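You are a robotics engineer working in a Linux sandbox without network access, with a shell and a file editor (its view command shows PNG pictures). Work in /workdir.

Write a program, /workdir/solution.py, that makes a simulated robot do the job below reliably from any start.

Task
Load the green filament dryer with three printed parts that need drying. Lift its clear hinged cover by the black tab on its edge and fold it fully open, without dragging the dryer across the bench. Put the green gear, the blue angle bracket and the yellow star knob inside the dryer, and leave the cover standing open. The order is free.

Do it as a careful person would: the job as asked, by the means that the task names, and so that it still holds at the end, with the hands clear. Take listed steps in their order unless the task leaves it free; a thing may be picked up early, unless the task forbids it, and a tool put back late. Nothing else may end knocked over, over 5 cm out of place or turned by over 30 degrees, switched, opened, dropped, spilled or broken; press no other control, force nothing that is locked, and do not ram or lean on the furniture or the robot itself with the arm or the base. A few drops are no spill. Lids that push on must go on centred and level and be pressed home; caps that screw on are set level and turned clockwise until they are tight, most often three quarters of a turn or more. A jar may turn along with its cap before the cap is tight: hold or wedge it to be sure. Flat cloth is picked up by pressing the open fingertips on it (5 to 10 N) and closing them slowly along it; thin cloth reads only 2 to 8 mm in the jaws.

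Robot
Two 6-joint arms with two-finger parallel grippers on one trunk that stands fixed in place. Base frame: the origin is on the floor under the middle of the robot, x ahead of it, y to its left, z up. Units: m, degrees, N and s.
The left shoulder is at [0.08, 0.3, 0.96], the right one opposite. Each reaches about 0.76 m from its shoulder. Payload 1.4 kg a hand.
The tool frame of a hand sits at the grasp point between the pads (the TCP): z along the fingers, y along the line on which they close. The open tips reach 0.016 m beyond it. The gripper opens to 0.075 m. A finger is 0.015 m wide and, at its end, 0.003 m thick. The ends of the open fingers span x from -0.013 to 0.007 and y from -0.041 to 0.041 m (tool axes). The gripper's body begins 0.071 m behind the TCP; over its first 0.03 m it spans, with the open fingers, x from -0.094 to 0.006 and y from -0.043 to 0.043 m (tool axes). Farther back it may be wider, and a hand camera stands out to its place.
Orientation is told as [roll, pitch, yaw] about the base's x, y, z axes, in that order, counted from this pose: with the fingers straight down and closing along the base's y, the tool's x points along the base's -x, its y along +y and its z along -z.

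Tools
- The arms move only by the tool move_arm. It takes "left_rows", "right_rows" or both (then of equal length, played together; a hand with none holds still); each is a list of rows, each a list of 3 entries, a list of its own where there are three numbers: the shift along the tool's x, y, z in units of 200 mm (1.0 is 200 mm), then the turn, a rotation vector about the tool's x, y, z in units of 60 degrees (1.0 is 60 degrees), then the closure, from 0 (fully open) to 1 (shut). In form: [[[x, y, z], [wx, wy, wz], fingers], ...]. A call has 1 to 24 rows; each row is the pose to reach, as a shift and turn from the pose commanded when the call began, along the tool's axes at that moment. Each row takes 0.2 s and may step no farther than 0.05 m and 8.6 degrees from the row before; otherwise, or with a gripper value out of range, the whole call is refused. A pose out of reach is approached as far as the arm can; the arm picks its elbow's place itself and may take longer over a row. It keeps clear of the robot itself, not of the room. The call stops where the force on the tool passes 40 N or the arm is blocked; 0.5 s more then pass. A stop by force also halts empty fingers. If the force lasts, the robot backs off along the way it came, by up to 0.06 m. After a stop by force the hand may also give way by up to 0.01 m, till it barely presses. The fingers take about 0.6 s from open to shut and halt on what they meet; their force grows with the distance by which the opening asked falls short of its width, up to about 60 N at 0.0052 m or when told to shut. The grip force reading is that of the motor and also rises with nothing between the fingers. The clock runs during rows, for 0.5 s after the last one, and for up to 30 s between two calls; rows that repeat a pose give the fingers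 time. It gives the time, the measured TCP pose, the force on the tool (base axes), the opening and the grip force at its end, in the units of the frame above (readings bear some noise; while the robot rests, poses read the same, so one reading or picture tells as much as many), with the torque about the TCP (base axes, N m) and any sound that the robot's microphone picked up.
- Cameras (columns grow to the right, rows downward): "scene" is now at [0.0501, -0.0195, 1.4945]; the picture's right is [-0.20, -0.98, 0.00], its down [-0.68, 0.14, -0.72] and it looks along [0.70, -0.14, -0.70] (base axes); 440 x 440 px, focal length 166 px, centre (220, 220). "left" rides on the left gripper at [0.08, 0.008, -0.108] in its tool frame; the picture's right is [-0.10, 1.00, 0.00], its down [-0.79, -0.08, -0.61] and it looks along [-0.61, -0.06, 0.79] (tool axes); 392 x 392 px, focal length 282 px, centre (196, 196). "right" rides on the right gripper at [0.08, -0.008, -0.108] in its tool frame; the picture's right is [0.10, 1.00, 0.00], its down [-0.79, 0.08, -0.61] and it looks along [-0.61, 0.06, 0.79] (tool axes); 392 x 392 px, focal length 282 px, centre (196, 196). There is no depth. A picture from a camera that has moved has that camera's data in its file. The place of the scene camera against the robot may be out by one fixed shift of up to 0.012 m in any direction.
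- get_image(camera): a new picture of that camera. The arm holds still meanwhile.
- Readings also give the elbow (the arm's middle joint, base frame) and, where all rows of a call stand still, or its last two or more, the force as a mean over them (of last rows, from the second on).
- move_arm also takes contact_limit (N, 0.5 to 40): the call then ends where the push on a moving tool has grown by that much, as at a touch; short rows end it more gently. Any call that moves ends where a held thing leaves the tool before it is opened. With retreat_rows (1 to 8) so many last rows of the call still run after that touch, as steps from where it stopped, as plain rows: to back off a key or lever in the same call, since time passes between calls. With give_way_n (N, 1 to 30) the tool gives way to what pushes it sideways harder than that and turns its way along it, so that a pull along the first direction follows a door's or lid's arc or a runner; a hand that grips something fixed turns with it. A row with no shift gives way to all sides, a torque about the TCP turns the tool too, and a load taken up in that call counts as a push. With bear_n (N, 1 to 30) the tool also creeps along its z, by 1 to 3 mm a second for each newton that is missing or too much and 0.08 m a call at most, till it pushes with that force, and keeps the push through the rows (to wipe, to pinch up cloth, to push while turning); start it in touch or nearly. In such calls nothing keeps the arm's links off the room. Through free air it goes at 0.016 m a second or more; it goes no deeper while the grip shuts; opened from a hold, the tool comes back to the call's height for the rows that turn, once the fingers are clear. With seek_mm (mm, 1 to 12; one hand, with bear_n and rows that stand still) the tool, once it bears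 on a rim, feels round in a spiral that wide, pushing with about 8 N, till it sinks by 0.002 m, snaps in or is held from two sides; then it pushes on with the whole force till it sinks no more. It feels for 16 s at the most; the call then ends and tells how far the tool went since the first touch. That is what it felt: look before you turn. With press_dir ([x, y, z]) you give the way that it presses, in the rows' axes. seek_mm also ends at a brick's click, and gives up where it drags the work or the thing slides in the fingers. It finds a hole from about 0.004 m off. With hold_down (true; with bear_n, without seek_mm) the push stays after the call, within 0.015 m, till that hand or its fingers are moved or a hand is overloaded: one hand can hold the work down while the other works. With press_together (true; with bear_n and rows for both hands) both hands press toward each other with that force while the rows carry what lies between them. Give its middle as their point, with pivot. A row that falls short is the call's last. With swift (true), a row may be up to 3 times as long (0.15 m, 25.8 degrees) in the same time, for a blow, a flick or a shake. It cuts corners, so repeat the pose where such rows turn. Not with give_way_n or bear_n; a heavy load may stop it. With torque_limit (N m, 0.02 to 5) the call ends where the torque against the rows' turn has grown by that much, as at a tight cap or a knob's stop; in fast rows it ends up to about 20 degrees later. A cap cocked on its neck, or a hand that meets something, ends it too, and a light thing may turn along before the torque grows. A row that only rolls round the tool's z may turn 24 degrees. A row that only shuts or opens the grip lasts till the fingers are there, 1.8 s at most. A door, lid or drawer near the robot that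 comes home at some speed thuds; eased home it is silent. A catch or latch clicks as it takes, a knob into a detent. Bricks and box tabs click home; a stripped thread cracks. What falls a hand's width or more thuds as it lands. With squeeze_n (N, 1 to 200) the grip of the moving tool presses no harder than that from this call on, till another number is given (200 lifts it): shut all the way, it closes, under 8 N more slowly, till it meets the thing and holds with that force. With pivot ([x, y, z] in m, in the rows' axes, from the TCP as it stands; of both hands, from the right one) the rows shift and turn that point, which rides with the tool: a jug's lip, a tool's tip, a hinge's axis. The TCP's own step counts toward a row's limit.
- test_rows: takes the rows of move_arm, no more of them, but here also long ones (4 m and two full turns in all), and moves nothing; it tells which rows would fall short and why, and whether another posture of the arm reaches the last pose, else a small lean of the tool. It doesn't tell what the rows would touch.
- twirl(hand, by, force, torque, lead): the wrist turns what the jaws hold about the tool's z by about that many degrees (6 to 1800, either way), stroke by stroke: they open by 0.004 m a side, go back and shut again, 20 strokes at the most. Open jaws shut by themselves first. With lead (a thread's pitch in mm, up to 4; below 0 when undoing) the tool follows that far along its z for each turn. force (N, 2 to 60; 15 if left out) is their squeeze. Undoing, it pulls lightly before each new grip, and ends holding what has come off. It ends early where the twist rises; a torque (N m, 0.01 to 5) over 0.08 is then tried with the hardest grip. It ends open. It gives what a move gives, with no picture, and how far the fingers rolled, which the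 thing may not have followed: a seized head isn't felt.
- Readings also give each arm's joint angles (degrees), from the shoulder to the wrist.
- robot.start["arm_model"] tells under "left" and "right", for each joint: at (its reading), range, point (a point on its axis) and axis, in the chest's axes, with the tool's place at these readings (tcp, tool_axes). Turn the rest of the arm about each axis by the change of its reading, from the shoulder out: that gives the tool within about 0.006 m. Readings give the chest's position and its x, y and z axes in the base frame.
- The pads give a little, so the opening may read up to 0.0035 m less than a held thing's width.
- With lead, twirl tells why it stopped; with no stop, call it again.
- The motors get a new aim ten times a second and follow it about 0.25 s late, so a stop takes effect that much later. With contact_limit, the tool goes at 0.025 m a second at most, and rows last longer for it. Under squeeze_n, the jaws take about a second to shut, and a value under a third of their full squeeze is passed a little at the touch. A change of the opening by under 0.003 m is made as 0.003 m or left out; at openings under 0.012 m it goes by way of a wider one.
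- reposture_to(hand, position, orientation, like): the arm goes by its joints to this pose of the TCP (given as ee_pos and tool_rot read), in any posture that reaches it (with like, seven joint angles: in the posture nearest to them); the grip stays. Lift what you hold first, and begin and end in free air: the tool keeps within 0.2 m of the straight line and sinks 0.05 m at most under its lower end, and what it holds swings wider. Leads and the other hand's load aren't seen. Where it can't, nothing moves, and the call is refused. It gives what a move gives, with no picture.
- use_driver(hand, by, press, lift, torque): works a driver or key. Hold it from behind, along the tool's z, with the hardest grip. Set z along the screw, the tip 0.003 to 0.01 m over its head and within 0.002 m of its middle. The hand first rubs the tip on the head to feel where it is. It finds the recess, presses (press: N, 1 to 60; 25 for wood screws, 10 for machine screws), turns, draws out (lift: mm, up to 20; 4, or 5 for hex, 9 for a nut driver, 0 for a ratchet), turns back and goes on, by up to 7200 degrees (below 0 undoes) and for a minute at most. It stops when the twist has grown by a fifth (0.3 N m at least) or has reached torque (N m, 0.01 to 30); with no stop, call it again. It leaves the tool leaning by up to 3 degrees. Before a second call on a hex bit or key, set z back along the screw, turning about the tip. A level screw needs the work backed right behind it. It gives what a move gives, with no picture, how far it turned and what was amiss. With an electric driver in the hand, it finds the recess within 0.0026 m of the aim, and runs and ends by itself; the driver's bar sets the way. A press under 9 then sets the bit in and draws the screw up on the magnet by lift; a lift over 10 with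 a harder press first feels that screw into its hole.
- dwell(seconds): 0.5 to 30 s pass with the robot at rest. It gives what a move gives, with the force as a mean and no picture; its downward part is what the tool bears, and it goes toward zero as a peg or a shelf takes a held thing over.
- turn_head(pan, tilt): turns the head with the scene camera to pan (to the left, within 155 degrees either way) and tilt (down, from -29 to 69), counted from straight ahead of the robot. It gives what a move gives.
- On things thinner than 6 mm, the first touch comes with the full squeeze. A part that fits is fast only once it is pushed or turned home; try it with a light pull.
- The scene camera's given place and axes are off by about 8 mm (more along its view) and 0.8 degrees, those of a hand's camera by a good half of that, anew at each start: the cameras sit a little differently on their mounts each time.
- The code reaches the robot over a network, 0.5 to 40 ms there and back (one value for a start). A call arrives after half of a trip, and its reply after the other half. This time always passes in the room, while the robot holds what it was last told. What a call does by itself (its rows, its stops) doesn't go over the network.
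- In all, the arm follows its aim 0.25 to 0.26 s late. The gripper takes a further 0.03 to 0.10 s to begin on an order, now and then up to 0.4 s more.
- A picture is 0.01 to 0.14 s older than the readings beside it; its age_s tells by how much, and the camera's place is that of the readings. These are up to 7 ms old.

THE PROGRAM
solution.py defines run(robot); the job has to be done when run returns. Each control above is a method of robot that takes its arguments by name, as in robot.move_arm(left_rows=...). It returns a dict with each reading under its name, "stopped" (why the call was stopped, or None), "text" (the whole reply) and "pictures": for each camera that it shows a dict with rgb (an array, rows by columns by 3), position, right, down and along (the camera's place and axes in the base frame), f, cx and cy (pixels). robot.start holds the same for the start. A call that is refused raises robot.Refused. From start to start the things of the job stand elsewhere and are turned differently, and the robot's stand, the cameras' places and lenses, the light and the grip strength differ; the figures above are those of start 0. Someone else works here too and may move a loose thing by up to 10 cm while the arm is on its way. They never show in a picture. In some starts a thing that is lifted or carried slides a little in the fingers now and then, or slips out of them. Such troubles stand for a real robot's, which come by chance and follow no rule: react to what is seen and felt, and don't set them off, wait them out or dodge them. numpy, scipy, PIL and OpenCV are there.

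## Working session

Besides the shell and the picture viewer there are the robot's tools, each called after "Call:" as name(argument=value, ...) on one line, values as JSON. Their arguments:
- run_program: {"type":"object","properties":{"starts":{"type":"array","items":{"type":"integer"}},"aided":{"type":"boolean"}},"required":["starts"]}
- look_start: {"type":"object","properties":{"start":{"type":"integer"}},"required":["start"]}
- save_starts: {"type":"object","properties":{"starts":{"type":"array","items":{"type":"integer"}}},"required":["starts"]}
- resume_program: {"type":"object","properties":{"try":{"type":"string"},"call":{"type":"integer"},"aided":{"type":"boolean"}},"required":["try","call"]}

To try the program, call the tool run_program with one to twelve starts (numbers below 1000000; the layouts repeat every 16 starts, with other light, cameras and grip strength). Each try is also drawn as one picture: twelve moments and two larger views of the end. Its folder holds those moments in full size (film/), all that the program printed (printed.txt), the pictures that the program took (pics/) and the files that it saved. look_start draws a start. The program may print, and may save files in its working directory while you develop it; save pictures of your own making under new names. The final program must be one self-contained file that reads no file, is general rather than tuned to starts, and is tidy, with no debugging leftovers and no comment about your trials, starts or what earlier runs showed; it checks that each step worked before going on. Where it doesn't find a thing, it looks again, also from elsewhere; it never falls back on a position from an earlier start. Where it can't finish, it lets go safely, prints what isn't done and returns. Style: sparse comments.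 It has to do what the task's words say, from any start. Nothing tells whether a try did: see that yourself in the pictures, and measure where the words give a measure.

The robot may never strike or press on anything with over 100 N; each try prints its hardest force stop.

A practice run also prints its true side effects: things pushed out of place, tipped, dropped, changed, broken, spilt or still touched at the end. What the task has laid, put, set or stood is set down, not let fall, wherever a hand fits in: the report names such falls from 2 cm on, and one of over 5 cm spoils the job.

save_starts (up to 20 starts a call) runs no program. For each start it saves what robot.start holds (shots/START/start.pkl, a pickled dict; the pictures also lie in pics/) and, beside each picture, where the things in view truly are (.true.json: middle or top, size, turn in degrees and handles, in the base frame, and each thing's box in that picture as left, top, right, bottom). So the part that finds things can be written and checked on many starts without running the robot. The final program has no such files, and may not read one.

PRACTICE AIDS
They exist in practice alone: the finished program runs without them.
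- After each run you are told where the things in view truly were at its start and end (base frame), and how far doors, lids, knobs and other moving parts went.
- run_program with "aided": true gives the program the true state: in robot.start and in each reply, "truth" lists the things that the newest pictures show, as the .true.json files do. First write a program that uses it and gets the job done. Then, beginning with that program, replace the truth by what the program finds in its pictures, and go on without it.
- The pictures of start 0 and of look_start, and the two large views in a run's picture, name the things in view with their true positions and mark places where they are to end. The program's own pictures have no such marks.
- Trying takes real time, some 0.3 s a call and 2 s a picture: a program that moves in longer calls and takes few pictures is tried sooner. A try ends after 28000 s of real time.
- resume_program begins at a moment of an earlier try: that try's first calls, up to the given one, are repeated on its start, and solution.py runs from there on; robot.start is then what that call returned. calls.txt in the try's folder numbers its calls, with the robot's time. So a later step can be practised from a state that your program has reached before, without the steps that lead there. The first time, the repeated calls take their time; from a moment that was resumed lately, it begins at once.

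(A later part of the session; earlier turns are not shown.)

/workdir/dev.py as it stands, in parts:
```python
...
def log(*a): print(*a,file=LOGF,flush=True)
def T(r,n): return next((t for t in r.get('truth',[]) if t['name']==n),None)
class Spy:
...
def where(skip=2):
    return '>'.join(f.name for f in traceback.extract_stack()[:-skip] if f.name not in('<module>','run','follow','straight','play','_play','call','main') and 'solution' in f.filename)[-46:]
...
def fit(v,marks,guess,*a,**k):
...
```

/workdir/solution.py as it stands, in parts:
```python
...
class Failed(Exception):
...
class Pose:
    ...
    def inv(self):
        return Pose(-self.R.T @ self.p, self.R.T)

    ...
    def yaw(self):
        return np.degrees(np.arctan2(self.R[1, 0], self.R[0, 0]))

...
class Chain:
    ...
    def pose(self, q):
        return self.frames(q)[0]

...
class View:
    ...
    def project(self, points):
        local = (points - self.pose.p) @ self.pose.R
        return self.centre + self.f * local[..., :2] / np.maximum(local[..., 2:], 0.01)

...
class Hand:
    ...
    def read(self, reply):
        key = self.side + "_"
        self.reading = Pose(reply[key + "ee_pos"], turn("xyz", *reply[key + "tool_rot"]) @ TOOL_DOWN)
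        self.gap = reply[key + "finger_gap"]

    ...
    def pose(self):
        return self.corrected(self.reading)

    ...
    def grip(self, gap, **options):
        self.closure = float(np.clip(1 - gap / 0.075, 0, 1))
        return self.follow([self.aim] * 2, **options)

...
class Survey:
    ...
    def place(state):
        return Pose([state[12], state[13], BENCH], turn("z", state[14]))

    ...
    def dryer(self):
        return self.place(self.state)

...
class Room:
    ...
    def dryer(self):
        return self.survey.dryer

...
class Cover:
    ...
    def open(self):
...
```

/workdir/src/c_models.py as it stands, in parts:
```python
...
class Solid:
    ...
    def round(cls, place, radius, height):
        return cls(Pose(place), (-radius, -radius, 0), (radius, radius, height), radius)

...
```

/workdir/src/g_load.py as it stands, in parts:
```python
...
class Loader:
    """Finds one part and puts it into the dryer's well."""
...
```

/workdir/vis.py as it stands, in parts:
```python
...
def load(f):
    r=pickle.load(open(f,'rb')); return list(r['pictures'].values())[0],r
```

```bash
cd /workdir && cat src/g_load.py src/h_run.py; cat dev.py ex.py sh.sh lib.py
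```

```text
NIP = vec(0, 0, 0.011)  # tool point that holds a part
TIP_CORNERS = vec([0.007, 0, 0.016], [-0.007, 0, 0.016])
SIGHT_LINE = vec([0.022, 0, -0.024, 0], [0.04, 0, -0.05, 0.002], [0.06, 0, -0.08, 0.004])
HOVER = 0.05
EMPTY = 0.0018  # fingers that close further hold nothing
CARRY = DECK + 0.025  # of a carried part's foot above the bench

# How a part is taken (the hand's yaw, lean and side tilt), its pose in the hand, and the hand's pose in the well.
Plan = namedtuple("Plan", "hand grip angles held place")


def roominess(clearance, slack, enough=0.024):
    """A score that grows with free space and with distance from the joint limits; -inf where either lacks."""
    score = np.minimum(clearance, enough) / 0.005 + np.minimum(slack, 20) / 15
    return np.where((clearance > 0.003) & (slack > 5), score, -np.inf)


class Loader:
    """Finds one part and puts it into the dryer's well."""

    def __init__(self, room, part):
        self.room, self.part = room, part
        self.hand = None
        self.missed = []

    def spots(self, view):
        """Places on the bench or the dryer where the view shows the part's colour in about its size."""
        room, part, eye = self.room, self.part, view.pose.p
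        middle = 0.3 * part.lies[0].height
        places = []
        for spot in view.spots(part.layer, part.level, BENCH + middle, 0.35 * part.width, 1.8 * part.width):
            deck, floor, bench = (eye + (spot - eye) * (BENCH + z + middle - eye[2]) / (spot - eye)[2] - middle * UP
                                  for z in (DECK, WELL_FLOOR, 0))
            if Solid(room.dryer, *DRYER_BOXES[0]).distance(deck - 0.01 * UP) < -0.004:
                places.append(deck)
            elif room.in_well(floor):
                places.append(floor)
            elif not room.engraver or Solid(room.engraver, (0, -225, 0), (450, 225, 99)).distance(bench) > 0:
                places.append(bench)
        return sorted(places, key=lambda place: np.linalg.norm(place - room.dryer(vec(0.1, 0, 0))))

    def window(self, view, place):
        return view.mask([place + block((-32, -32, 0), (32, 32, 30))], 6)

    def match(self, view, lie, guess, shift, heading):
        """Fit the part near a guess; gives how alike picture and fit are, the lie and the pose."""
        layer = self.part.layer
        pose, _ = view.fit([(layer, lie.pieces, 140)], guess, shift, 0, heading, [1])
        pieces = [pose(piece) for piece in lie.pieces]
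        inside = view.layers[layer][view.mask(pieces) & (view.free > 0)]
        coloured = len(inside) > 50 and np.percentile(inside, 70) > 0.8 * self.part.level
        return view.likeness(layer, pieces, self.window(view, pose.p)) * coloured, lie, pose

    def recognise(self, view):
        """Try the part's lies and headings on each spot of its colour; True if one fits."""
        part, found = self.part, []
        for place in self.spots(view)[:3]:
            window = self.window(view, place)
            for rank, lie in enumerate(part.lies):
                guesses = [Pose(place, turn("z", yaw)) for yaw in range(0, lie.period, 20)]
                guesses.sort(key=lambda pose: -view.likeness(part.layer, [pose(p) for p in lie.pieces], window))
                for guess in guesses[:5 if rank == 0 else 3]:
                    alike, lie, pose = self.match(view, lie, guess, vec(0.006, 0.006, 0.002), 15)
                    found.append((alike - 0.02 * (rank > 0), lie, pose))
        alike, lie, pose = max(found, key=lambda item: item[0], default=(0, None, None))
        if alike > 0.7:
            part.lie, part.pose = lie, pose
        return alike > 0.7

    def vantage(self, hand, place):
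        """A pose from which the hand's camera looks down on a place, or None."""
        poses, costs = [], []
        for swing, lean, distance in product((0, -30, 30), (10, 20, 30, 40, 50), (0.11, 0.14)):
            poses.append(holding(vec(0, 0, distance), place, aim(hand.heading_to(place) + swing, lean)))
            costs.append(lean / 20 + abs(swing) / 40 + 20 * distance)
        slack = np.array([hand.chain.slack(pose) for pose in poses])
        scores = roominess(self.room.clearance(poses, hand_balls(OPEN)) - 0.015, slack) - costs
        return poses[scores.argmax()] if np.isfinite(scores.max()) else None

    def take_up(self, hand):
        for other in self.room.hands:
            if other is not hand:
                self.room.park(other)
        self.hand, hand.closure = hand, 0.0

    def inspect(self, place):
        """Look down on a place, and once more if the part shows off to one side."""
        for _ in range(2):
            hands = sorted(self.room.hands, key=lambda hand: np.linalg.norm(place - hand.chain.base) - 0.15 * (hand is self.hand))
            hand, pose = next(((hand, pose) for hand in hands if (pose := self.vantage(hand, place))), (None, None))
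            if not hand:
                return False
            self.take_up(hand)
            self.room.travel(hand, pose)
            view = hand.look()
            found = self.recognise(view)
            near = [self.part.pose.p] if found else self.spots(view)
            if not near or np.linalg.norm(near[0] - place) < 0.03:
                break
            place = near[0]
        return found

    def places(self):
        """Where to look: where the part last was, where the overview shows it, then all round the dryer."""
        if self.part.pose:
            yield self.part.pose.p
        self.part.pose = None
        yield from self.spots(self.room.overview())[:3]
        for x, y in ((0.16, 0), (0, 0.2), (0.17, 0.2), (0, 0.33), (-0.06, 0), (0, -0.2), (0.15, -0.17), (0, -0.33)):
            yield self.room.dryer(vec(x, y, 0))

    def find(self):
        if not any(self.inspect(place) for place in self.places()):
            raise Failed("it is nowhere to be seen")

    def grasp(self, grip, angles):
        pose = holding(NIP, self.part.pose(grip.point), aim(*angles))
        return pose.shifted(UP * max(self.part.pose.p[2] + grip.floor - pose(TIP_CORNERS)[:, 2].min(), 0))

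    def picks(self, hand):
        """Ways to grasp the part, with their scores."""
        part = self.part
        heading = hand.heading_to(part.pose.p)
        for grip in part.lie.grips:
            if grip.heading is None:
                swings = range(-96, 97, 12)
            else:
                swings = wrap(part.pose.yaw() + grip.heading + vec(-90, 90) - heading)
            sides = (0, -12, 12) if grip.width < 0.04 else (0,)
            angles = list(product(heading + np.array(swings), range(10, 51, 5), sides))
            poses = [self.grasp(grip, each) for each in angles]
            slack = np.array([hand.chain.slack(pose) for pose in poses])
            scores = roominess(self.room.clearance(poses, np.r_[hand_balls(grip.opening), SIGHT_LINE], part), slack)
            scores -= [abs(yaw - heading) / 90 + abs(lean - 24) / 16 + abs(side) / 9 for yaw, lean, side in angles]
            scores -= grip.cost + 2 * sum(grip is missed for missed in self.missed)
            for score, each in zip(scores, angles):
                if score > -np.inf:
                    yield score, Plan(hand, grip, each, self.grasp(grip, each[:2]).inv() @ part.pose, None)

    def loaded_balls(self, plan):
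        corners = plan.held(self.part.lie.corners)
        return np.r_[hand_balls(plan.grip.opening), np.c_[corners, np.zeros(len(corners))]]

    def setting_down(self, plan):
        """The score of the best place in the well for a part held as planned, and the hand's pose there."""
        room, hand = self.room, plan.hand
        poses, costs = [], []
        for x, y, swing, tip in product((0.112, 0.17), (0.064, 0, -0.064), (0, -25, 25), (0, -8, 8, -15, 15)):
            spot = room.dryer(vec(x, y, WELL_FLOOR))
            R = aim(hand.heading_to(spot) + swing, plan.angles[1] + tip)
            corners = plan.held(self.part.lie.corners) @ R.T
            poses.append(Pose(spot - vec(*(R @ plan.held.p)[:2], corners[:, 2].min()), R))
            costs.append(abs(swing) / 90 + abs(tip) / 10 + 15 * (x - 0.112) + 12 * abs(y - 0.064 * hand.sign))
        slack = np.array([hand.chain.slack(pose) for pose in poses])
        scores = roominess(room.clearance(poses, self.loaded_balls(plan), self.part), slack, 0.016) - costs
        return scores.max(), poses[scores.argmax()]

    def drift(self, plan):
        """A step aside on the way up from the part, which takes the hand away from what stands close by."""
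        pick = self.grasp(plan.grip, plan.angles)
        steps = [0 * UP] + [turn("z", angle)[:, 0] * 0.024 for angle in range(0, 360, 30)]
        poses = [pick.shifted(share * step + height * UP) for step in steps for share, height in ((0.5, 0.012), (1, 0.024), (1, 0.07))]
        free = self.room.clearance(poses, self.loaded_balls(plan), self.part).reshape(len(steps), -1)
        return steps[np.minimum(free, 0.02).sum(1).argmax()]

    def way_in(self, plan):
        """The loaded hand's way from just above the bench to just above the well's floor, or None."""
        hand, pick = plan.hand, self.grasp(plan.grip, plan.angles)
        aside = pick.shifted(self.drift(plan) + 0.024 * UP)
        lifted = hand.raised(aside, max(BENCH + CARRY - self.part.pose.p[2] - 0.024, 0.01))
        over = hand.raised(plan.place, CARRY - WELL_FLOOR)
        across = self.room.route(hand, lifted, over, self.loaded_balls(plan), self.part)
        down = line(over, plan.place.shifted(0.014 * UP), 0.015)
        return across and line(pick, aside, 0.007) + line(aside, lifted, 0.015) + across + down

    def plan(self):
        for hand in sorted(self.room.hands, key=lambda hand: hand is not self.hand):
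            places, plans = {}, []
            for score, plan in sorted(self.picks(hand), key=lambda item: -item[0])[:60]:
                kind = id(plan.grip), plan.angles[1]
                if kind not in places:
                    places[kind] = self.setting_down(plan)
                plans.append((score + places[kind][0], plan._replace(place=places[kind][1])))
            for score, plan in sorted(plans, key=lambda item: -item[0])[:12]:
                if score > -np.inf and self.way_in(plan):
                    return plan
        raise Failed("no hand can take it where it lies")

    def follow_part(self, plan):
        """Look at the part again and bring the plan up to date; fails if the part has been moved."""
        part, before = self.part, self.part.pose
        alike, _, pose = self.match(plan.hand.look(), part.lie, before, vec(0.005, 0.005, 0.002), 4)
        if alike < 0.65 or np.linalg.norm(pose.p - before.p) > 0.016:
            raise Failed("it was moved")
        part.pose = pose
        turned = 0 if plan.grip.heading is None else wrap(pose.yaw() - before.yaw())
        return plan._replace(angles=plan.angles + vec(turned, 0, 0))

    def pick(self, plan):
        hand, grip = plan.hand, plan.grip
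        self.take_up(hand)
        hand.closure = 1 - grip.opening / OPEN
        drift = self.drift(plan)
        self.room.travel(hand, hand.raised(self.grasp(grip, plan.angles).shifted(drift / 2), HOVER), grip.opening)
        for away, within in ((0.016 * UP + drift / 5, 0.003), (0 * UP, 0.0015), (0 * UP, 0.003)):
            plan = self.follow_part(plan)
            if not hand.settle(self.grasp(grip, plan.angles).shifted(away), within):
                raise Failed("the hand was stopped above it")
        hand.grip(0, squeeze_n=25)
        if not max(grip.width - 0.005, EMPTY) < hand.gap < grip.width + 0.005:
            self.missed.append(grip)
            raise Failed("the fingers missed it")
        return plan

    def carry(self, plan):
        way = self.way_in(plan)
        if not way:
            raise Failed("there is no clear way into the dryer")
        if not plan.hand.follow(way) or plan.hand.gap < EMPTY:
            raise Failed("it slipped from the fingers")

    def set_down(self, plan):
        hand = plan.hand
        hand.settle(plan.place.shifted(0.010 * UP), 0.004)
        hand.shift(plan.place.shifted(-0.005 * UP), 0.004)
        self.part.pose = Pose([*(hand.pose @ plan.held).p[:2], BENCH + WELL_FLOOR])
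        self.release(plan)

    def release(self, plan):
        hand = plan.hand
        hand.grip(plan.grip.opening)
        hand.straight(hand.raised(hand.aim, HOVER), 0.012)

    def stow(self):
        trouble = None
        for _ in range(7):
            plan = None
            try:
                self.find()
                if self.room.in_well(self.part.pose.p):
                    return
                plan = self.plan()
                plan = self.pick(plan)
                self.carry(plan)
                self.set_down(plan)
            except Failed as reason:
                trouble = reason
                if plan:
                    self.release(plan)
        raise Failed(trouble)


def load_parts(room, view):
    """Returns the parts that could not be put in, each with the reason."""
    loaders = [Loader(room, part) for part in room.parts]
    for loader in loaders:
        loader.part.pose = next((Pose(place) for place in loader.spots(view)), None)
    troubles = {}
    for _ in range(3):
        for loader in loaders:
            try:
                loader.stow()
                troubles.pop(loader.part.name, None)
            except Failed as reason:
                troubles[loader.part.name] = reason
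        view = room.overview()
        loaders = [loader for loader in loaders if not any(room.in_well(place) for place in loader.spots(view))]
        if not loaders:
            break
    return troubles


def run(robot):
    room = Room(robot)
    try:
        room.start()
        troubles = load_parts(room, open_cover(room))
        for name, reason in troubles.items():
            print(f"Not done: the {name} is not in the dryer, as {reason}.")
    except (Failed, robot.Refused) as reason:
        print(f"Not done: {reason}.")


import pickle, sys, traceback, time
np.set_printoptions(precision=4,suppress=True,linewidth=200)
LOGF=open('dev.txt','w')
def log(*a): print(*a,file=LOGF,flush=True)
def T(r,n): return next((t for t in r.get('truth',[]) if t['name']==n),None)
class Spy:
    def __init__(s,robot): s._r=robot; s.last=robot.start; s.n=0; s.pics=0
    def __getattr__(s,k):
        f=getattr(s._r,k)
        if k in('start','Refused'): return f
        def call(**kw):
            r=f(**kw); s.n+=1
            if k=='get_image':
                s.pics+=1; pickle.dump({'pictures':r['pictures'],'truth':r.get('truth',[]),'state':{a:b for a,b in s.last.items() if a not in('pictures','truth','text','arm_model')},'side':kw['camera']},open(f'p{s.pics:03d}_{kw["camera"]}.pkl','wb'))
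            else: s.last=r
            return r
        return call
def where(skip=2):
    return '>'.join(f.name for f in traceback.extract_stack()[:-skip] if f.name not in('<module>','run','follow','straight','play','_play','call','main') and 'solution' in f.filename)[-46:]
_play=play
def play(paths,**o):
    ok=_play(paths,**o)
    for h in paths:
        r=h.robot.last; lid=T(r,'filament dryer lid'); d=T(r,'filament dryer')
        extra=[(k,v) for k,v in r.items() if 'out of reach' in k or 'sound' in k or 'hear' in k]
        log(h.robot.n,h.side[0],r['clock'],where(),h.pose.p.round(3),'e',((h.pose.p-h.aim.p)*1000).round(0),'F',np.round(r[h.side+'_wrist_force']),'gap',h.gap,r[h.side+'_grasp_force'],r['stopped'] or '',extra or '',f"lid {lid['now']}" if lid else '',(d['centre'],d['yaw'],d['tilt']) if d else '')
    return ok
_fit=View.fit
def fit(v,marks,guess,*a,**k):
    pose,share=_fit(v,marks,guess,*a,**k); fit.n+=1
    log('   fit',fit.n,where(),marks[0][0],'share %.2f'%share,'at',pose.p.round(4),'moved',((pose.p-guess.p)*1000).round(1),np.degrees(rotvec(pose.R@guess.R.T)).round(1))
    if share>0.35 or v.rgb.shape[0]==392:
        im=cv2.resize(v.rgb,None,fx=2,fy=2,interpolation=cv2.INTER_CUBIC)
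        P,n,e,c,seen=v.edges(marks,pose,2.5); px=v.project(pose(P))
        for a,b,w,s,nn in zip(px,e,c,seen,n):
            if s>0.5: cv2.circle(im,tuple(np.int32(((a+.5)*2-.5)*16)),14,(255,0,255) if w>0.5 and abs((a-b)@nn)<1.2 else (0,255,255),-1,cv2.LINE_AA,4)
        cv2.imwrite(f'fit{fit.n:03d}.jpg',im[...,::-1])
    return pose,share
fit.n=0; View.fit=fit
_upd=Survey.update
def upd(s,h,seen):
    ok=_upd(s,h,seen); log('   survey',ok,h.offsets.round(1),s.state[12:].round(4)); return ok
Survey.update=upd
import sys
open('/workdir/solution.py','w').write(''.join(open(f).read() for f in sys.argv[1:]))
#!/bin/bash
# sh.sh RUN from to
grep -v -E 'calibrate|find_dryer' runs/$1/dev.txt | sed -n "$2,$3p" | sed -E 's/open>//; s/gap ([0-9.]+) ([0-9.]+)/g\1 \2/; s/ +/ /g; s/\. /  /g; s/ +/ /g; s/; the commanded pose is now the measured one//; s/, 0.885\]/]/' | cut -c1-${4:-170}
import glob
from vis import *
for _f in sorted(glob.glob('/workdir/src/*.py')): exec(compile(open(_f).read(),_f,'exec'))
STARTS=(0,1,3,4,6,7,9,10,13,14)
def T(r,n): return next((t for t in r.get('truth',[]) if t['name']==n),None)
def true_dryer(r):
    lid=T(r,'filament dryer lid'); piv=np.array(lid['pivot']); ax=lid['axis']; hd=np.array(lid['handles'][0])
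    yaw=np.degrees(np.arctan2(piv[1]-hd[1],piv[0]-hd[0])) if lid['now']<5 else np.degrees(np.arctan2(-ax[0],ax[1])); return Pose(piv,turn('z',yaw))@Pose([-0.304,0,-0.071])
def overlay(v,marks,pose,k=2,im=None,reach=2.5):
    if im is None: im=cv2.resize(v.rgb,None,fx=k,fy=k,interpolation=cv2.INTER_CUBIC)
    P,n,e,c,seen=v.edges(marks,pose,reach); px=v.project(pose(P))
    for a,b,w,s,nn in zip(px,e,c,seen,n):
        if s<0.5: continue
        ok=w>0.5 and abs((a-b)@nn)<1.2
        cv2.circle(im,tuple(np.int32(((a+.5)*k-.5)*16)),14,(255,0,255) if ok else (0,255,255),-1,cv2.LINE_AA,4)
    return im
def things(s):
    th={}
    for c in('scene','left','right'):
        for t in json.load(open(f'/workdir/shots/{s}/pics/000_{c}.true.json'))['things']: th[t['name']]=t
    return th
def chains(s):
    st=pickle.load(open(f'/workdir/shots/{s}/start.pkl','rb'))
    return {k:Chain(st['arm_model'][k],st['chest position']) for k in('left','right')}

SCENES=[sorted(glob.glob(f'/workdir/runs/015_start{s}/*scene.pkl'))[-1] for s in(1,7,14,5)]+[f'/workdir/runs/009_start{s}/scene.pkl' for s in STARTS]
def wire(v,pieces,pose,im,k,col=(255,0,255)):
    for pc in pieces:
        px=v.project(pose(pc)); h=cv2.convexHull(np.int32(((px+.5)*k-.5)*16)); cv2.polylines(im,[h],True,col,1,cv2.LINE_AA,4)
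    return im
import re
def startno(f): return int(re.search(r'start(\d+)',f).group(1))%16
def true_engraver(s):
    t=things(s); 
    if 'laser engraver lid' in t: pv=t['laser engraver lid']['pivot']
    return Pose([pv[0]-0.89+0.484,pv[1],BENCH])
class FakeRobot:
    def __init__(s,n,pic=None): s.start=pickle.load(open(f'/workdir/shots/{n%16}/start.pkl','rb')); s.pic=pic
    def get_image(s,camera): return {'pictures':{camera:s.pic}}
def fake_room(n,pic=None,angle=98):
    room=Room(FakeRobot(n,pic)); room.angle=angle; room.park=lambda h:None
    room.survey=Survey(room.hands,true_dryer({'truth':list(things(n%16).values())})); return room
```

```bash
cd /workdir && cp -r src bak/src_ctx3 && python3 - <<'E'
import json
t=json.load(open('shots/0/pics/000_scene.true.json'))
for th in t['things']: print({k:v for k,v in th.items() if k!='box'})
E
```

```text
{'name': 'filament dryer lid', 'centre': [0.57, 0.0, 0.955], 'handles': [[0.43, 0.0, 0.934]], 'moves': 'turns', 'axis': [0.0, 1.0, 0.0], 'pivot': [0.706, 0.0, 0.921], 'now': -0.0, 'shut_open': [0.0, 98.0]}
{'name': 'plastic gear', 'centre': [0.36, -0.196, 0.858], 'size': [0.056, 0.056, 0.016], 'yaw': 153.0, 'tilt': 0, 'foot_top_z': [0.85, 0.866]}
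{'name': 'filament dryer well', 'top': [0.575, 0.0, 0.88], 'size': [0.224, 0.236], 'yaw': -90.0}
{'name': 'plastic bracket', 'centre': [0.495, 0.16, 0.868], 'size': [0.036, 0.036, 0.036], 'yaw': 10.0, 'tilt': 0, 'foot_top_z': [0.85, 0.886]}
{'name': 'yellow knob', 'centre': [0.559, 0.177, 0.867], 'size': [0.034, 0.035, 0.035], 'yaw': -5.0, 'tilt': 0, 'foot_top_z': [0.85, 0.885]}
{'name': 'filament dryer', 'centre': [0.553, 0.0, 0.885], 'size': [0.25, 0.305, 0.07], 'yaw': -90.0, 'tilt': 0, 'foot_top_z': [0.85, 0.92]}
{'name': 'plywood blank', 'centre': [0.404, -0.31, 0.853], 'size': [0.1, 0.06, 0.006], 'yaw': -91.0, 'tilt': 0, 'foot_top_z': [0.85, 0.856]}
{'name': 'plywood blank', 'centre': [0.404, -0.422, 0.853], 'size': [0.1, 0.06, 0.006], 'yaw': -87.0, 'tilt': 0, 'foot_top_z': [0.85, 0.856]}
{'name': 'filament spool', 'centre': [0.469, 0.405, 0.882], 'size': [0.196, 0.196, 0.064], 'yaw': 157.0, 'tilt': 0, 'foot_top_z': [0.85, 0.914]}
{'name': 'filament dryer heat dial', 'centre': [0.391, -0.084, 0.878], 'handles': [[0.386, -0.084, 0.878]], 'moves': 'turns', 'axis': [1.0, 0.0, 0.0], 'pivot': [0.4, -0.084, 0.878], 'now': 0.0, 'shut_open': [0.0, 120.0]}
{'name': 'plywood blank', 'centre': [0.404, -0.534, 0.853], 'size': [0.1, 0.06, 0.006], 'yaw': -93.0, 'tilt': 0, 'foot_top_z': [0.85, 0.856]}
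{'name': 'laser engraver lid', 'centre': [0.707, -0.41, 0.987], 'handles': [[0.544, -0.41, 1.023]], 'moves': 'turns', 'axis': [0.0, 1.0, 0.0], 'pivot': [0.89, -0.41, 0.981], 'now': 0.0, 'shut_open': [0.0, 88.0]}
```

```bash
cd /workdir && python3 - <<'E'
s=open('dev.py').read()
s=s.replace("""    if share>0.35 or v.rgb.shape[0]==392:
""","""    if 'match' not in where() and (share>0.35 or v.rgb.shape[0]==392):
""")
s=s.replace("""    log('   fit',fit.n""","""    if 'match' not in where(): log('   fit',fit.n""")
s+='''
NAMES={'green gear':'plastic gear','blue angle bracket':'plastic bracket','yellow star knob':'yellow knob'}
def ptruth(robot,part):
    t=T(robot.lastpic,NAMES[part.name]) if hasattr(robot,'lastpic') else None
    return (t['centre'],t['yaw'],t['tilt']) if t else ''
_Finit=Failed.__init__
def Finit(s,*a): _Finit(s,*a); log('!! FAILED',where(),*a); print('F:',*a)
Failed.__init__=Finit
def drawpart(v,part,lie,pose,name):
    im=cv2.resize(v.rgb,None,fx=2,fy=2,interpolation=cv2.INTER_CUBIC)
    for pc in lie.pieces:
        px=v.project(pose(pc)); h=cv2.convexHull(np.int32(((px+.5)*2-.5)*16)); cv2.polylines(im,[h],True,(255,0,255),1,cv2.LINE_AA,4)
    cv2.imwrite(name,im[...,::-1])
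_match=Loader.match
def match(s,v,lie,guess,shift,heading):
    r=_match(s,v,lie,guess,shift,heading); s.matches=getattr(s,'matches',[])+[r]
    if 'follow_part' in where():
        log('   follow',s.room.robot.pics,s.part.name,'alike %.2f'%r[0],r[2].p.round(4),round(r[2].yaw()),'moved',((r[2].p-guess.p)*1000).round(1),ptruth(s.room.robot,s.part))
        drawpart(v,s.part,r[1],r[2],f'part{s.room.robot.pics:03d}.jpg')
    return r
Loader.match=match
_rec=Loader.recognise
def rec(s,v):
    s.matches=[]; ok=_rec(s,v)
    best=sorted(s.matches,key=lambda m:-m[0])
    log('   recognise',s.room.robot.pics,s.part.name,ok,[(round(m[0],2),s.part.lies.index(m[1]),round(m[2].yaw())) for m in best[:4]],best[0][2].p.round(4) if best else '',ptruth(s.room.robot,s.part))
    if best: drawpart(v,s.part,best[0][1],best[0][2],f'part{s.room.robot.pics:03d}.jpg')
    return ok
Loader.recognise=rec
_plan=Loader.plan
def plan(s):
    t=time.process_time(); p=_plan(s)
    log('   plan',s.part.name,p.hand.side,'grip',p.grip.width,p.grip.point.round(3),np.round(p.angles),'place',s.room.dryer.inv()(p.place.p).round(3),'%.1fs'%(time.process_time()-t)); return p
Loader.plan=plan
_fn=Room.find_neighbours
def fn(s,v):
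    _fn(s,v); log('   neighbours',s.engraver and s.engraver.p.round(3),s.spool and s.spool.p.round(3))
Room.find_neighbours=fn
_run=run
def run(robot):
    spy=Spy(robot); _run(spy); print('calls',spy.n,'pics',spy.pics,'clock',spy.last['clock'])
'''
s=s.replace("s.pics+=1; pickle","s.pics+=1; s.lastpic=r; pickle")
s=s.replace("s.n=0; s.pics=0","s.n=0; s.pics=0; s.lastpic={}")
open('dev.py','w').write(s)
E
python3 ex.py src/*.py dev.py && python3 -c "
import ast;ast.parse(open('solution.py').read())"
```

```text
(no output)
```

Call:
run_program(starts=[0], aided=true)

```text
start 0: the program ran to its end; ended at 576 s after 296 calls; force stops 0; side effects: none; picture: runs/016_start0/film.png
truly, at the start (base frame, m): filament dryer lid middle [0.57, 0.0, 0.955], turned to -0.0 degrees (shut 0.0, open 98.0); plastic gear middle [0.36, -0.196, 0.858], turned 153.0 degrees; filament dryer well top [0.575, 0.0, 0.88], turned -90.0 degrees; plastic bracket middle [0.495, 0.16, 0.868], turned 10.0 degrees; yellow knob middle [0.559, 0.177, 0.867], turned -5.0 degrees; filament dryer middle [0.553, 0.0, 0.885], turned -90.0 degrees; plywood blank middle [0.404, -0.31, 0.853], turned -91.0 degrees; plywood blank middle [0.404, -0.422, 0.853], turned -87.0 degrees; filament spool middle [0.469, 0.405, 0.882], turned 157.0 degrees; filament dryer heat dial middle [0.391, -0.084, 0.878], turned to 0.0 degrees (shut 0.0, open 120.0); plywood blank middle [0.404, -0.534, 0.853], turned -93.0 degrees; laser engraver lid middle [0.707, -0.41, 0.987], turned to 0.0 degrees (shut 0.0, open 88.0)
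truly, at the end (base frame, m): filament dryer lid middle [0.759, 0.0, 1.051], turned to 98.0 degrees (shut 0.0, open 98.0); plastic gear middle [0.522, -0.061, 0.888], turned 152.0 degrees; filament dryer well top [0.575, 0.0, 0.88], turned -90.0 degrees; plastic bracket middle [0.515, 0.067, 0.898], turned -52.0 degrees; yellow knob middle [0.515, 0.0, 0.897], turned -48.0 degrees; filament dryer middle [0.553, 0.0, 0.885], turned -90.0 degrees; plywood blank middle [0.404, -0.534, 0.853], turned -93.0 degrees; plywood blank middle [0.404, -0.422, 0.853], turned -87.0 degrees; laser engraver stop key middle [0.481, -0.52, 0.905], slid to -0.0 (shut 0.0, open 0.002); laser engraver start key middle [0.481, -0.47, 0.905], slid to -0.0 (shut 0.0, open 0.002); filament spool middle [0.469, 0.405, 0.882], turned 157.0 degrees; plywood blank middle [0.404, -0.31, 0.853], turned -91.0 degrees; laser engraver switch middle [0.478, -0.23, 0.905], turned to -7.0 degrees (shut -7.0, open 7.0)
truly, parts that move: filament dryer lid turns from 0 (shut) to 98 (open) degrees: -0 at the start, -0 to 98 on the way, 98 at the end; filament dryer heat dial turns from 0 (shut) to 120 (open) degrees: 0 at the start, 0 to 0 on the way, 0 at the end; laser engraver lid turns from 0 (shut) to 88 (open) degrees: 0 at the start, 0 to 0 on the way, 0 at the end; laser engraver switch turns from -7 (shut) to 7 (open) degrees: -7 at the start, -7 to -7 on the way, -7 at the end; filament dryer switch turns from -7 (shut) to 7 (open) degrees: -7 at the start, -7 to -7 on the way, -7 at the end; filament printer print head slides from -90 (shut) to 90 (open) mm: 0 at the start, 0 to 0 on the way, 0 at the end; filament printer gantry slides from -92 (shut) to 50 (open) mm: -0 at the start, -0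 to -0 on the way, -0 at the end; filament printer bed slides from -85 (shut) to 15 (open) mm: 0 at the start, 0 to 0 on the way, 0 at the end
F: it was moved
F: it is nowhere to be seen
F: it is nowhere to be seen
F: it is nowhere to be seen
F: it is nowhere to be seen
F: it is nowhere to be seen
F: it is nowhere to be seen
F: it is nowhere to be seen
Not done: the yellow star knob is not in the dryer, as it is nowhere to be seen.
calls 296 pics 95 clock 576.4
```

View /workdir/runs/016_start0/film.png

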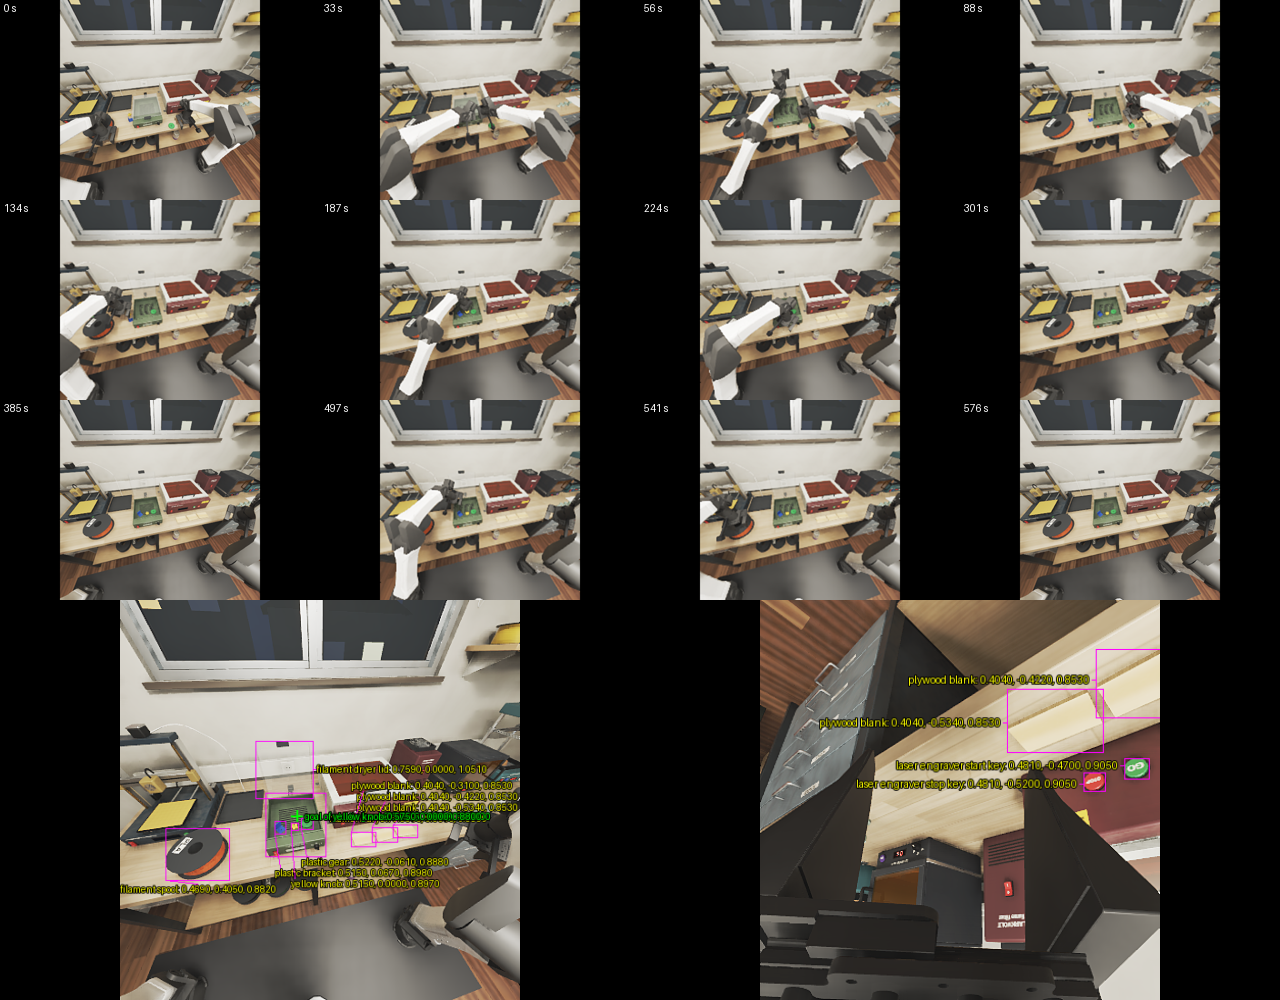

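```bash
cd /workdir && grep -E 'recognise|follow |plan |FAILED|neighbours' runs/016_start0/dev.txt | cut -c1-220 | head -50
```

```text
   fit 9 pen_cover>overview>fn>find_neighbours>best_fit red share 0.05 at [ 0.3422 -0.114   0.8501] moved [16.8 -2.9  0.1] [0.  0.  0.2]
   fit 10 pen_cover>overview>fn>find_neighbours>best_fit red share 0.11 at [0.5554 0.5558 0.85  ] moved [ 3.  -4.1 -0. ] [-0.   0.  -1.2]
   fit 11 pen_cover>overview>fn>find_neighbours>best_fit red share 0.78 at [ 0.47   -0.3979  0.8497] moved [-0.2 -2.6 -0.3] [ 0.  -0.   0.4]
   fit 12 pen_cover>overview>fn>find_neighbours>best_fit red share 0.05 at [0.4636 0.3235 0.85  ] moved [-0.5 -0.1 -0. ] [ 0.  -0.  -0.1]
   fit 13 pen_cover>overview>fn>find_neighbours>best_fit red share 0.13 at [0.8262 0.8804 0.8498] moved [-13.2   1.4  -0.2] [ 0.  -0.  -0.9]
   fit 14 pen_cover>overview>fn>find_neighbours>best_fit dark share 0.80 at [0.4518 0.4221 0.8507] moved [31.8 34.1  0.7] [ 0.  0. -0.]
   neighbours [ 0.47  -0.398  0.85 ] [0.452 0.422 0.851]
   fit 29 pen_cover>overview>fn>find_neighbours>best_fit red share 0.04 at [ 0.3198 -0.1271  0.8499] moved [-18.6  -2.6  -0.1] [-0.  -0.   0.1]
   fit 30 pen_cover>overview>fn>find_neighbours>best_fit red share 0.11 at [0.5748 0.5455 0.85  ] moved [ 3.8 -1.1  0. ] [ 0.  -0.  -0.9]
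   fit 31 pen_cover>overview>fn>find_neighbours>best_fit red share 0.79 at [ 0.4826 -0.4159  0.8498] moved [ 1.2 -2.5 -0.2] [ 0.  -0.  -0.1]
   fit 32 pen_cover>overview>fn>find_neighbours>best_fit red share 0.06 at [0.4797 0.3126 0.85  ] moved [-0.9  2.7 -0. ] [-0.  -0.  -0.1]
   fit 33 pen_cover>overview>fn>find_neighbours>best_fit red share 0.06 at [0.8617 0.8789 0.8499] moved [-14.    6.1  -0.1] [ 0.  -0.  -0.9]
   fit 34 pen_cover>overview>fn>find_neighbours>best_fit dark share 0.80 at [0.4699 0.4083 0.8508] moved [37.9 44.3  0.8] [ 0.  0. -0.]
   neighbours [ 0.483 -0.416  0.85 ] [0.47  0.408 0.851]
   recognise 10 green gear True [(np.float64(0.95), 0, 3)] [ 0.3582 -0.1988  0.8494] ([0.36, -0.196, 0.858], 153.0, 0)
   plan green gear right grip 0.016 [0.    0.    0.013] [19. 25.  0.] place [ 0.107 -0.064  0.056] 0.7s
   follow 11 green gear alike 0.94 [ 0.3584 -0.1988  0.8491] 3 moved [ 0.3 -0.  -0.3] ([0.36, -0.196, 0.858], 153.0, 0)
   follow 12 green gear alike -0.00 [ 0.3584 -0.1988  0.8491] 3 moved [0. 0. 0.] ([0.437, -0.219, 0.858], 151.0, 0)
!! FAILED load_parts>stow>pick>follow_part it was moved
   recognise 13 green gear True [(np.float64(0.96), 0, -2)] [ 0.4341 -0.2217  0.8493] ([0.437, -0.219, 0.858], 151.0, 0)
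   recognise 14 green gear True [(np.float64(0.95), 0, -5)] [ 0.4352 -0.2239  0.8494] ([0.437, -0.219, 0.858], 151.0, 0)
   plan green gear right grip 0.016 [0.    0.    0.013] [-1. 45.  0.] place [ 0.108 -0.064  0.06 ] 0.9s
   follow 15 green gear alike 0.94 [ 0.4347 -0.2221  0.8498] -4 moved [-0.4  1.8  0.4] ([0.437, -0.219, 0.858], 151.0, 0)
   follow 16 green gear alike 0.93 [ 0.4332 -0.2225  0.8496] -5 moved [-1.6 -0.4 -0.2] ([0.437, -0.219, 0.858], 151.0, 0)
   follow 17 green gear alike 0.93 [ 0.433  -0.2228  0.8495] -5 moved [-0.2 -0.2 -0.1] ([0.437, -0.219, 0.858], 151.0, 0)
   recognise 18 green gear True [(np.float64(0.96), 0, -2)] [ 0.5212 -0.063   0.8811] ([0.522, -0.061, 0.888], 152.0, 0)
   recognise 19 blue angle bracket True [(np.float64(0.82), 0, -81), (np.float64(0.82), 0, -80), (np.float64(0.82), 0, -81), (np.float64(0.72), 0, 9)] [0.4946 0.1631 0.8499] ([0.495, 0.16, 0.868], 10.0, 0)
   plan blue angle bracket left grip 0.004 [-0.016  0.011  0.026] [ 9. 25.  0.] place [0.129 0.069 0.066] 2.1s
   follow 20 blue angle bracket alike 0.85 [0.4948 0.1664 0.8482] -82 moved [ 0.1  3.3 -1.7] ([0.495, 0.16, 0.868], 10.0, 0)
   follow 21 blue angle bracket alike 0.88 [0.4951 0.1642 0.8459] -82 moved [ 0.3 -2.2 -2.3] ([0.495, 0.16, 0.868], 10.0, 0)
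   follow 22 blue angle bracket alike 0.93 [0.4978 0.1636 0.8428] -82 moved [ 2.7 -0.6 -3.1] ([0.495, 0.16, 0.868], 10.0, 0)
   recognise 23 blue angle bracket True [(np.float64(0.96), 0, -142), (np.float64(0.96), 0, -143), (np.float64(0.96), 0, -143), (np.float64(0.96), 0, -142)] [0.5138 0.0677 0.879 ] ([0.515, 0.067, 0.898], -52.0, 0)
   recognise 24 yellow star knob True [(np.float64(0.87), 0, -2), (np.float64(0.87), 0, 67), (np.float64(0.87), 0, 61), (np.float64(0.87), 0, 4)] [0.5576 0.1829 0.85  ] ([0.559, 0.177, 0.867], -5.0, 0)
   plan yellow star knob left grip 0.014 [-0.001  0.     0.017] [-13.  25.   0.] place [0.109 0.005 0.059] 1.7s
   follow 25 yellow star knob alike 0.88 [0.5587 0.1817 0.8499] -3 moved [ 1.2 -1.1 -0.1] ([0.559, 0.177, 0.867], -5.0, 0)
   follow 26 yellow star knob alike 0.86 [0.5577 0.1809 0.8492] -4 moved [-1.  -0.9 -0.7] ([0.559, 0.177, 0.867], -5.0, 0)
   follow 27 yellow star knob alike 0.77 [0.5575 0.1798 0.8487] -5 moved [-0.2 -1.  -0.5] ([0.559, 0.177, 0.867], -5.0, 0)
   recognise 28 yellow star knob False [(np.float64(0.56), 0, 19), (np.float64(0.56), 0, 24), (np.float64(0.55), 0, 15), (np.float64(0.55), 0, 85)] [0.5137 0.0014 0.8812] ([0.515, 0.0, 0.897], -48.0, 0)
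   fit 100 r>>places>overview>fn>find_neighbours>best_fit red share 0.07 at [ 0.4933 -0.0041  0.8499] moved [-20.   -3.9  -0.1] [ 0.  -0.  -1.2]
   fit 101 r>>places>overview>fn>find_neighbours>best_fit red share 0.11 at [0.574  0.5444 0.85  ] moved [ 3.2 -1.6  0. ] [ 0.  -0.  -0.7]
   fit 102 r>>places>overview>fn>find_neighbours>best_fit red share 0.78 at [ 0.483  -0.416   0.8498] moved [ 0.8 -3.  -0.2] [ 0.  -0.  -0.1]
   fit 103 r>>places>overview>fn>find_neighbours>best_fit red share 0.06 at [0.463  0.1622 0.85  ] moved [-0.3 -0.6 -0. ] [-0.   0.   0.1]
   fit 104 r>>places>overview>fn>find_neighbours>best_fit red share 0.14 at [0.8504 0.8685 0.8499] moved [-9.6  4.3 -0.1] [ 0.  -0.  -0.7]
   fit 105 r>>places>overview>fn>find_neighbours>best_fit dark share 0.80 at [0.4697 0.4082 0.8508] moved [37.7 44.2  0.8] [ 0.  0. -0.]
   neighbours [ 0.483 -0.416  0.85 ] [0.47  0.408 0.851]
   recognise 30 yellow star knob False [(np.float64(0.56), 0, 18), (np.float64(0.56), 0, 21), (np.float64(0.56), 0, 23), (np.float64(0.56), 0, 85)] [0.5139 0.0021 0.881 ] ([0.515, 0.0, 0.897], -48.0, 0)
   recognise 31 yellow star knob False [(np.float64(0.61), 0, 21), (np.float64(0.6), 0, 24), (np.float64(0.6), 0, 25), (np.float64(0.6), 0, 18)] [0.5151 0.0051 0.8809] ([0.515, 0.0, 0.897], -48.0, 0)
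   recognise 32 yellow star knob False [(np.float64(0.54), 0, 17), (np.float64(0.54), 0, 21), (np.float64(0.54), 0, 23), (np.float64(0.54), 0, 86)] [0.5137 0.0016 0.8808] ([0.515, 0.0, 0.897], -48.0, 0)
   recognise 33 yellow star knob False []  ([0.515, 0.0, 0.897], -48.0, 0)
   recognise 34 yellow star knob False []  ([0.515, 0.0, 0.897], -48.0, 0)
```

```bash
cd /workdir && cat mont.py; python3 - <<'E'
import cv2,numpy as np
fs=[19,20,21,22,24,26,27,28,17]
ims=[cv2.resize(cv2.imread(f'runs/016_start0/part{n:03d}.jpg'),(520,520),interpolation=cv2.INTER_AREA) for n in fs]
cv2.imwrite('pics/m.png',np.vstack([np.hstack(ims[i:i+3]) for i in (0,3,6)]))
E
```

```text
import sys
from PIL import Image, ImageDraw
def mont(files,out,cols=4,size=None):
    ims=[Image.open(f).convert('RGB') for f in files]
    s=size or max(i.size[0] for i in ims)
    W=Image.new('RGB',(cols*s,((len(ims)+cols-1)//cols)*s))
    for k,(im,f) in enumerate(zip(ims,files)):
        im=im.resize((s,int(s*im.size[1]/im.size[0])),Image.BICUBIC); ImageDraw.Draw(im).text((2,2),'/'.join(f.split('/')[-3:])[-34:],fill=(255,0,255))
        W.paste(im,((k%cols)*s,(k//cols)*s))
    W.save(out)
if __name__=='__main__':
    mont(sys.argv[4:],sys.argv[1],int(sys.argv[2]),int(sys.argv[3]))
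```

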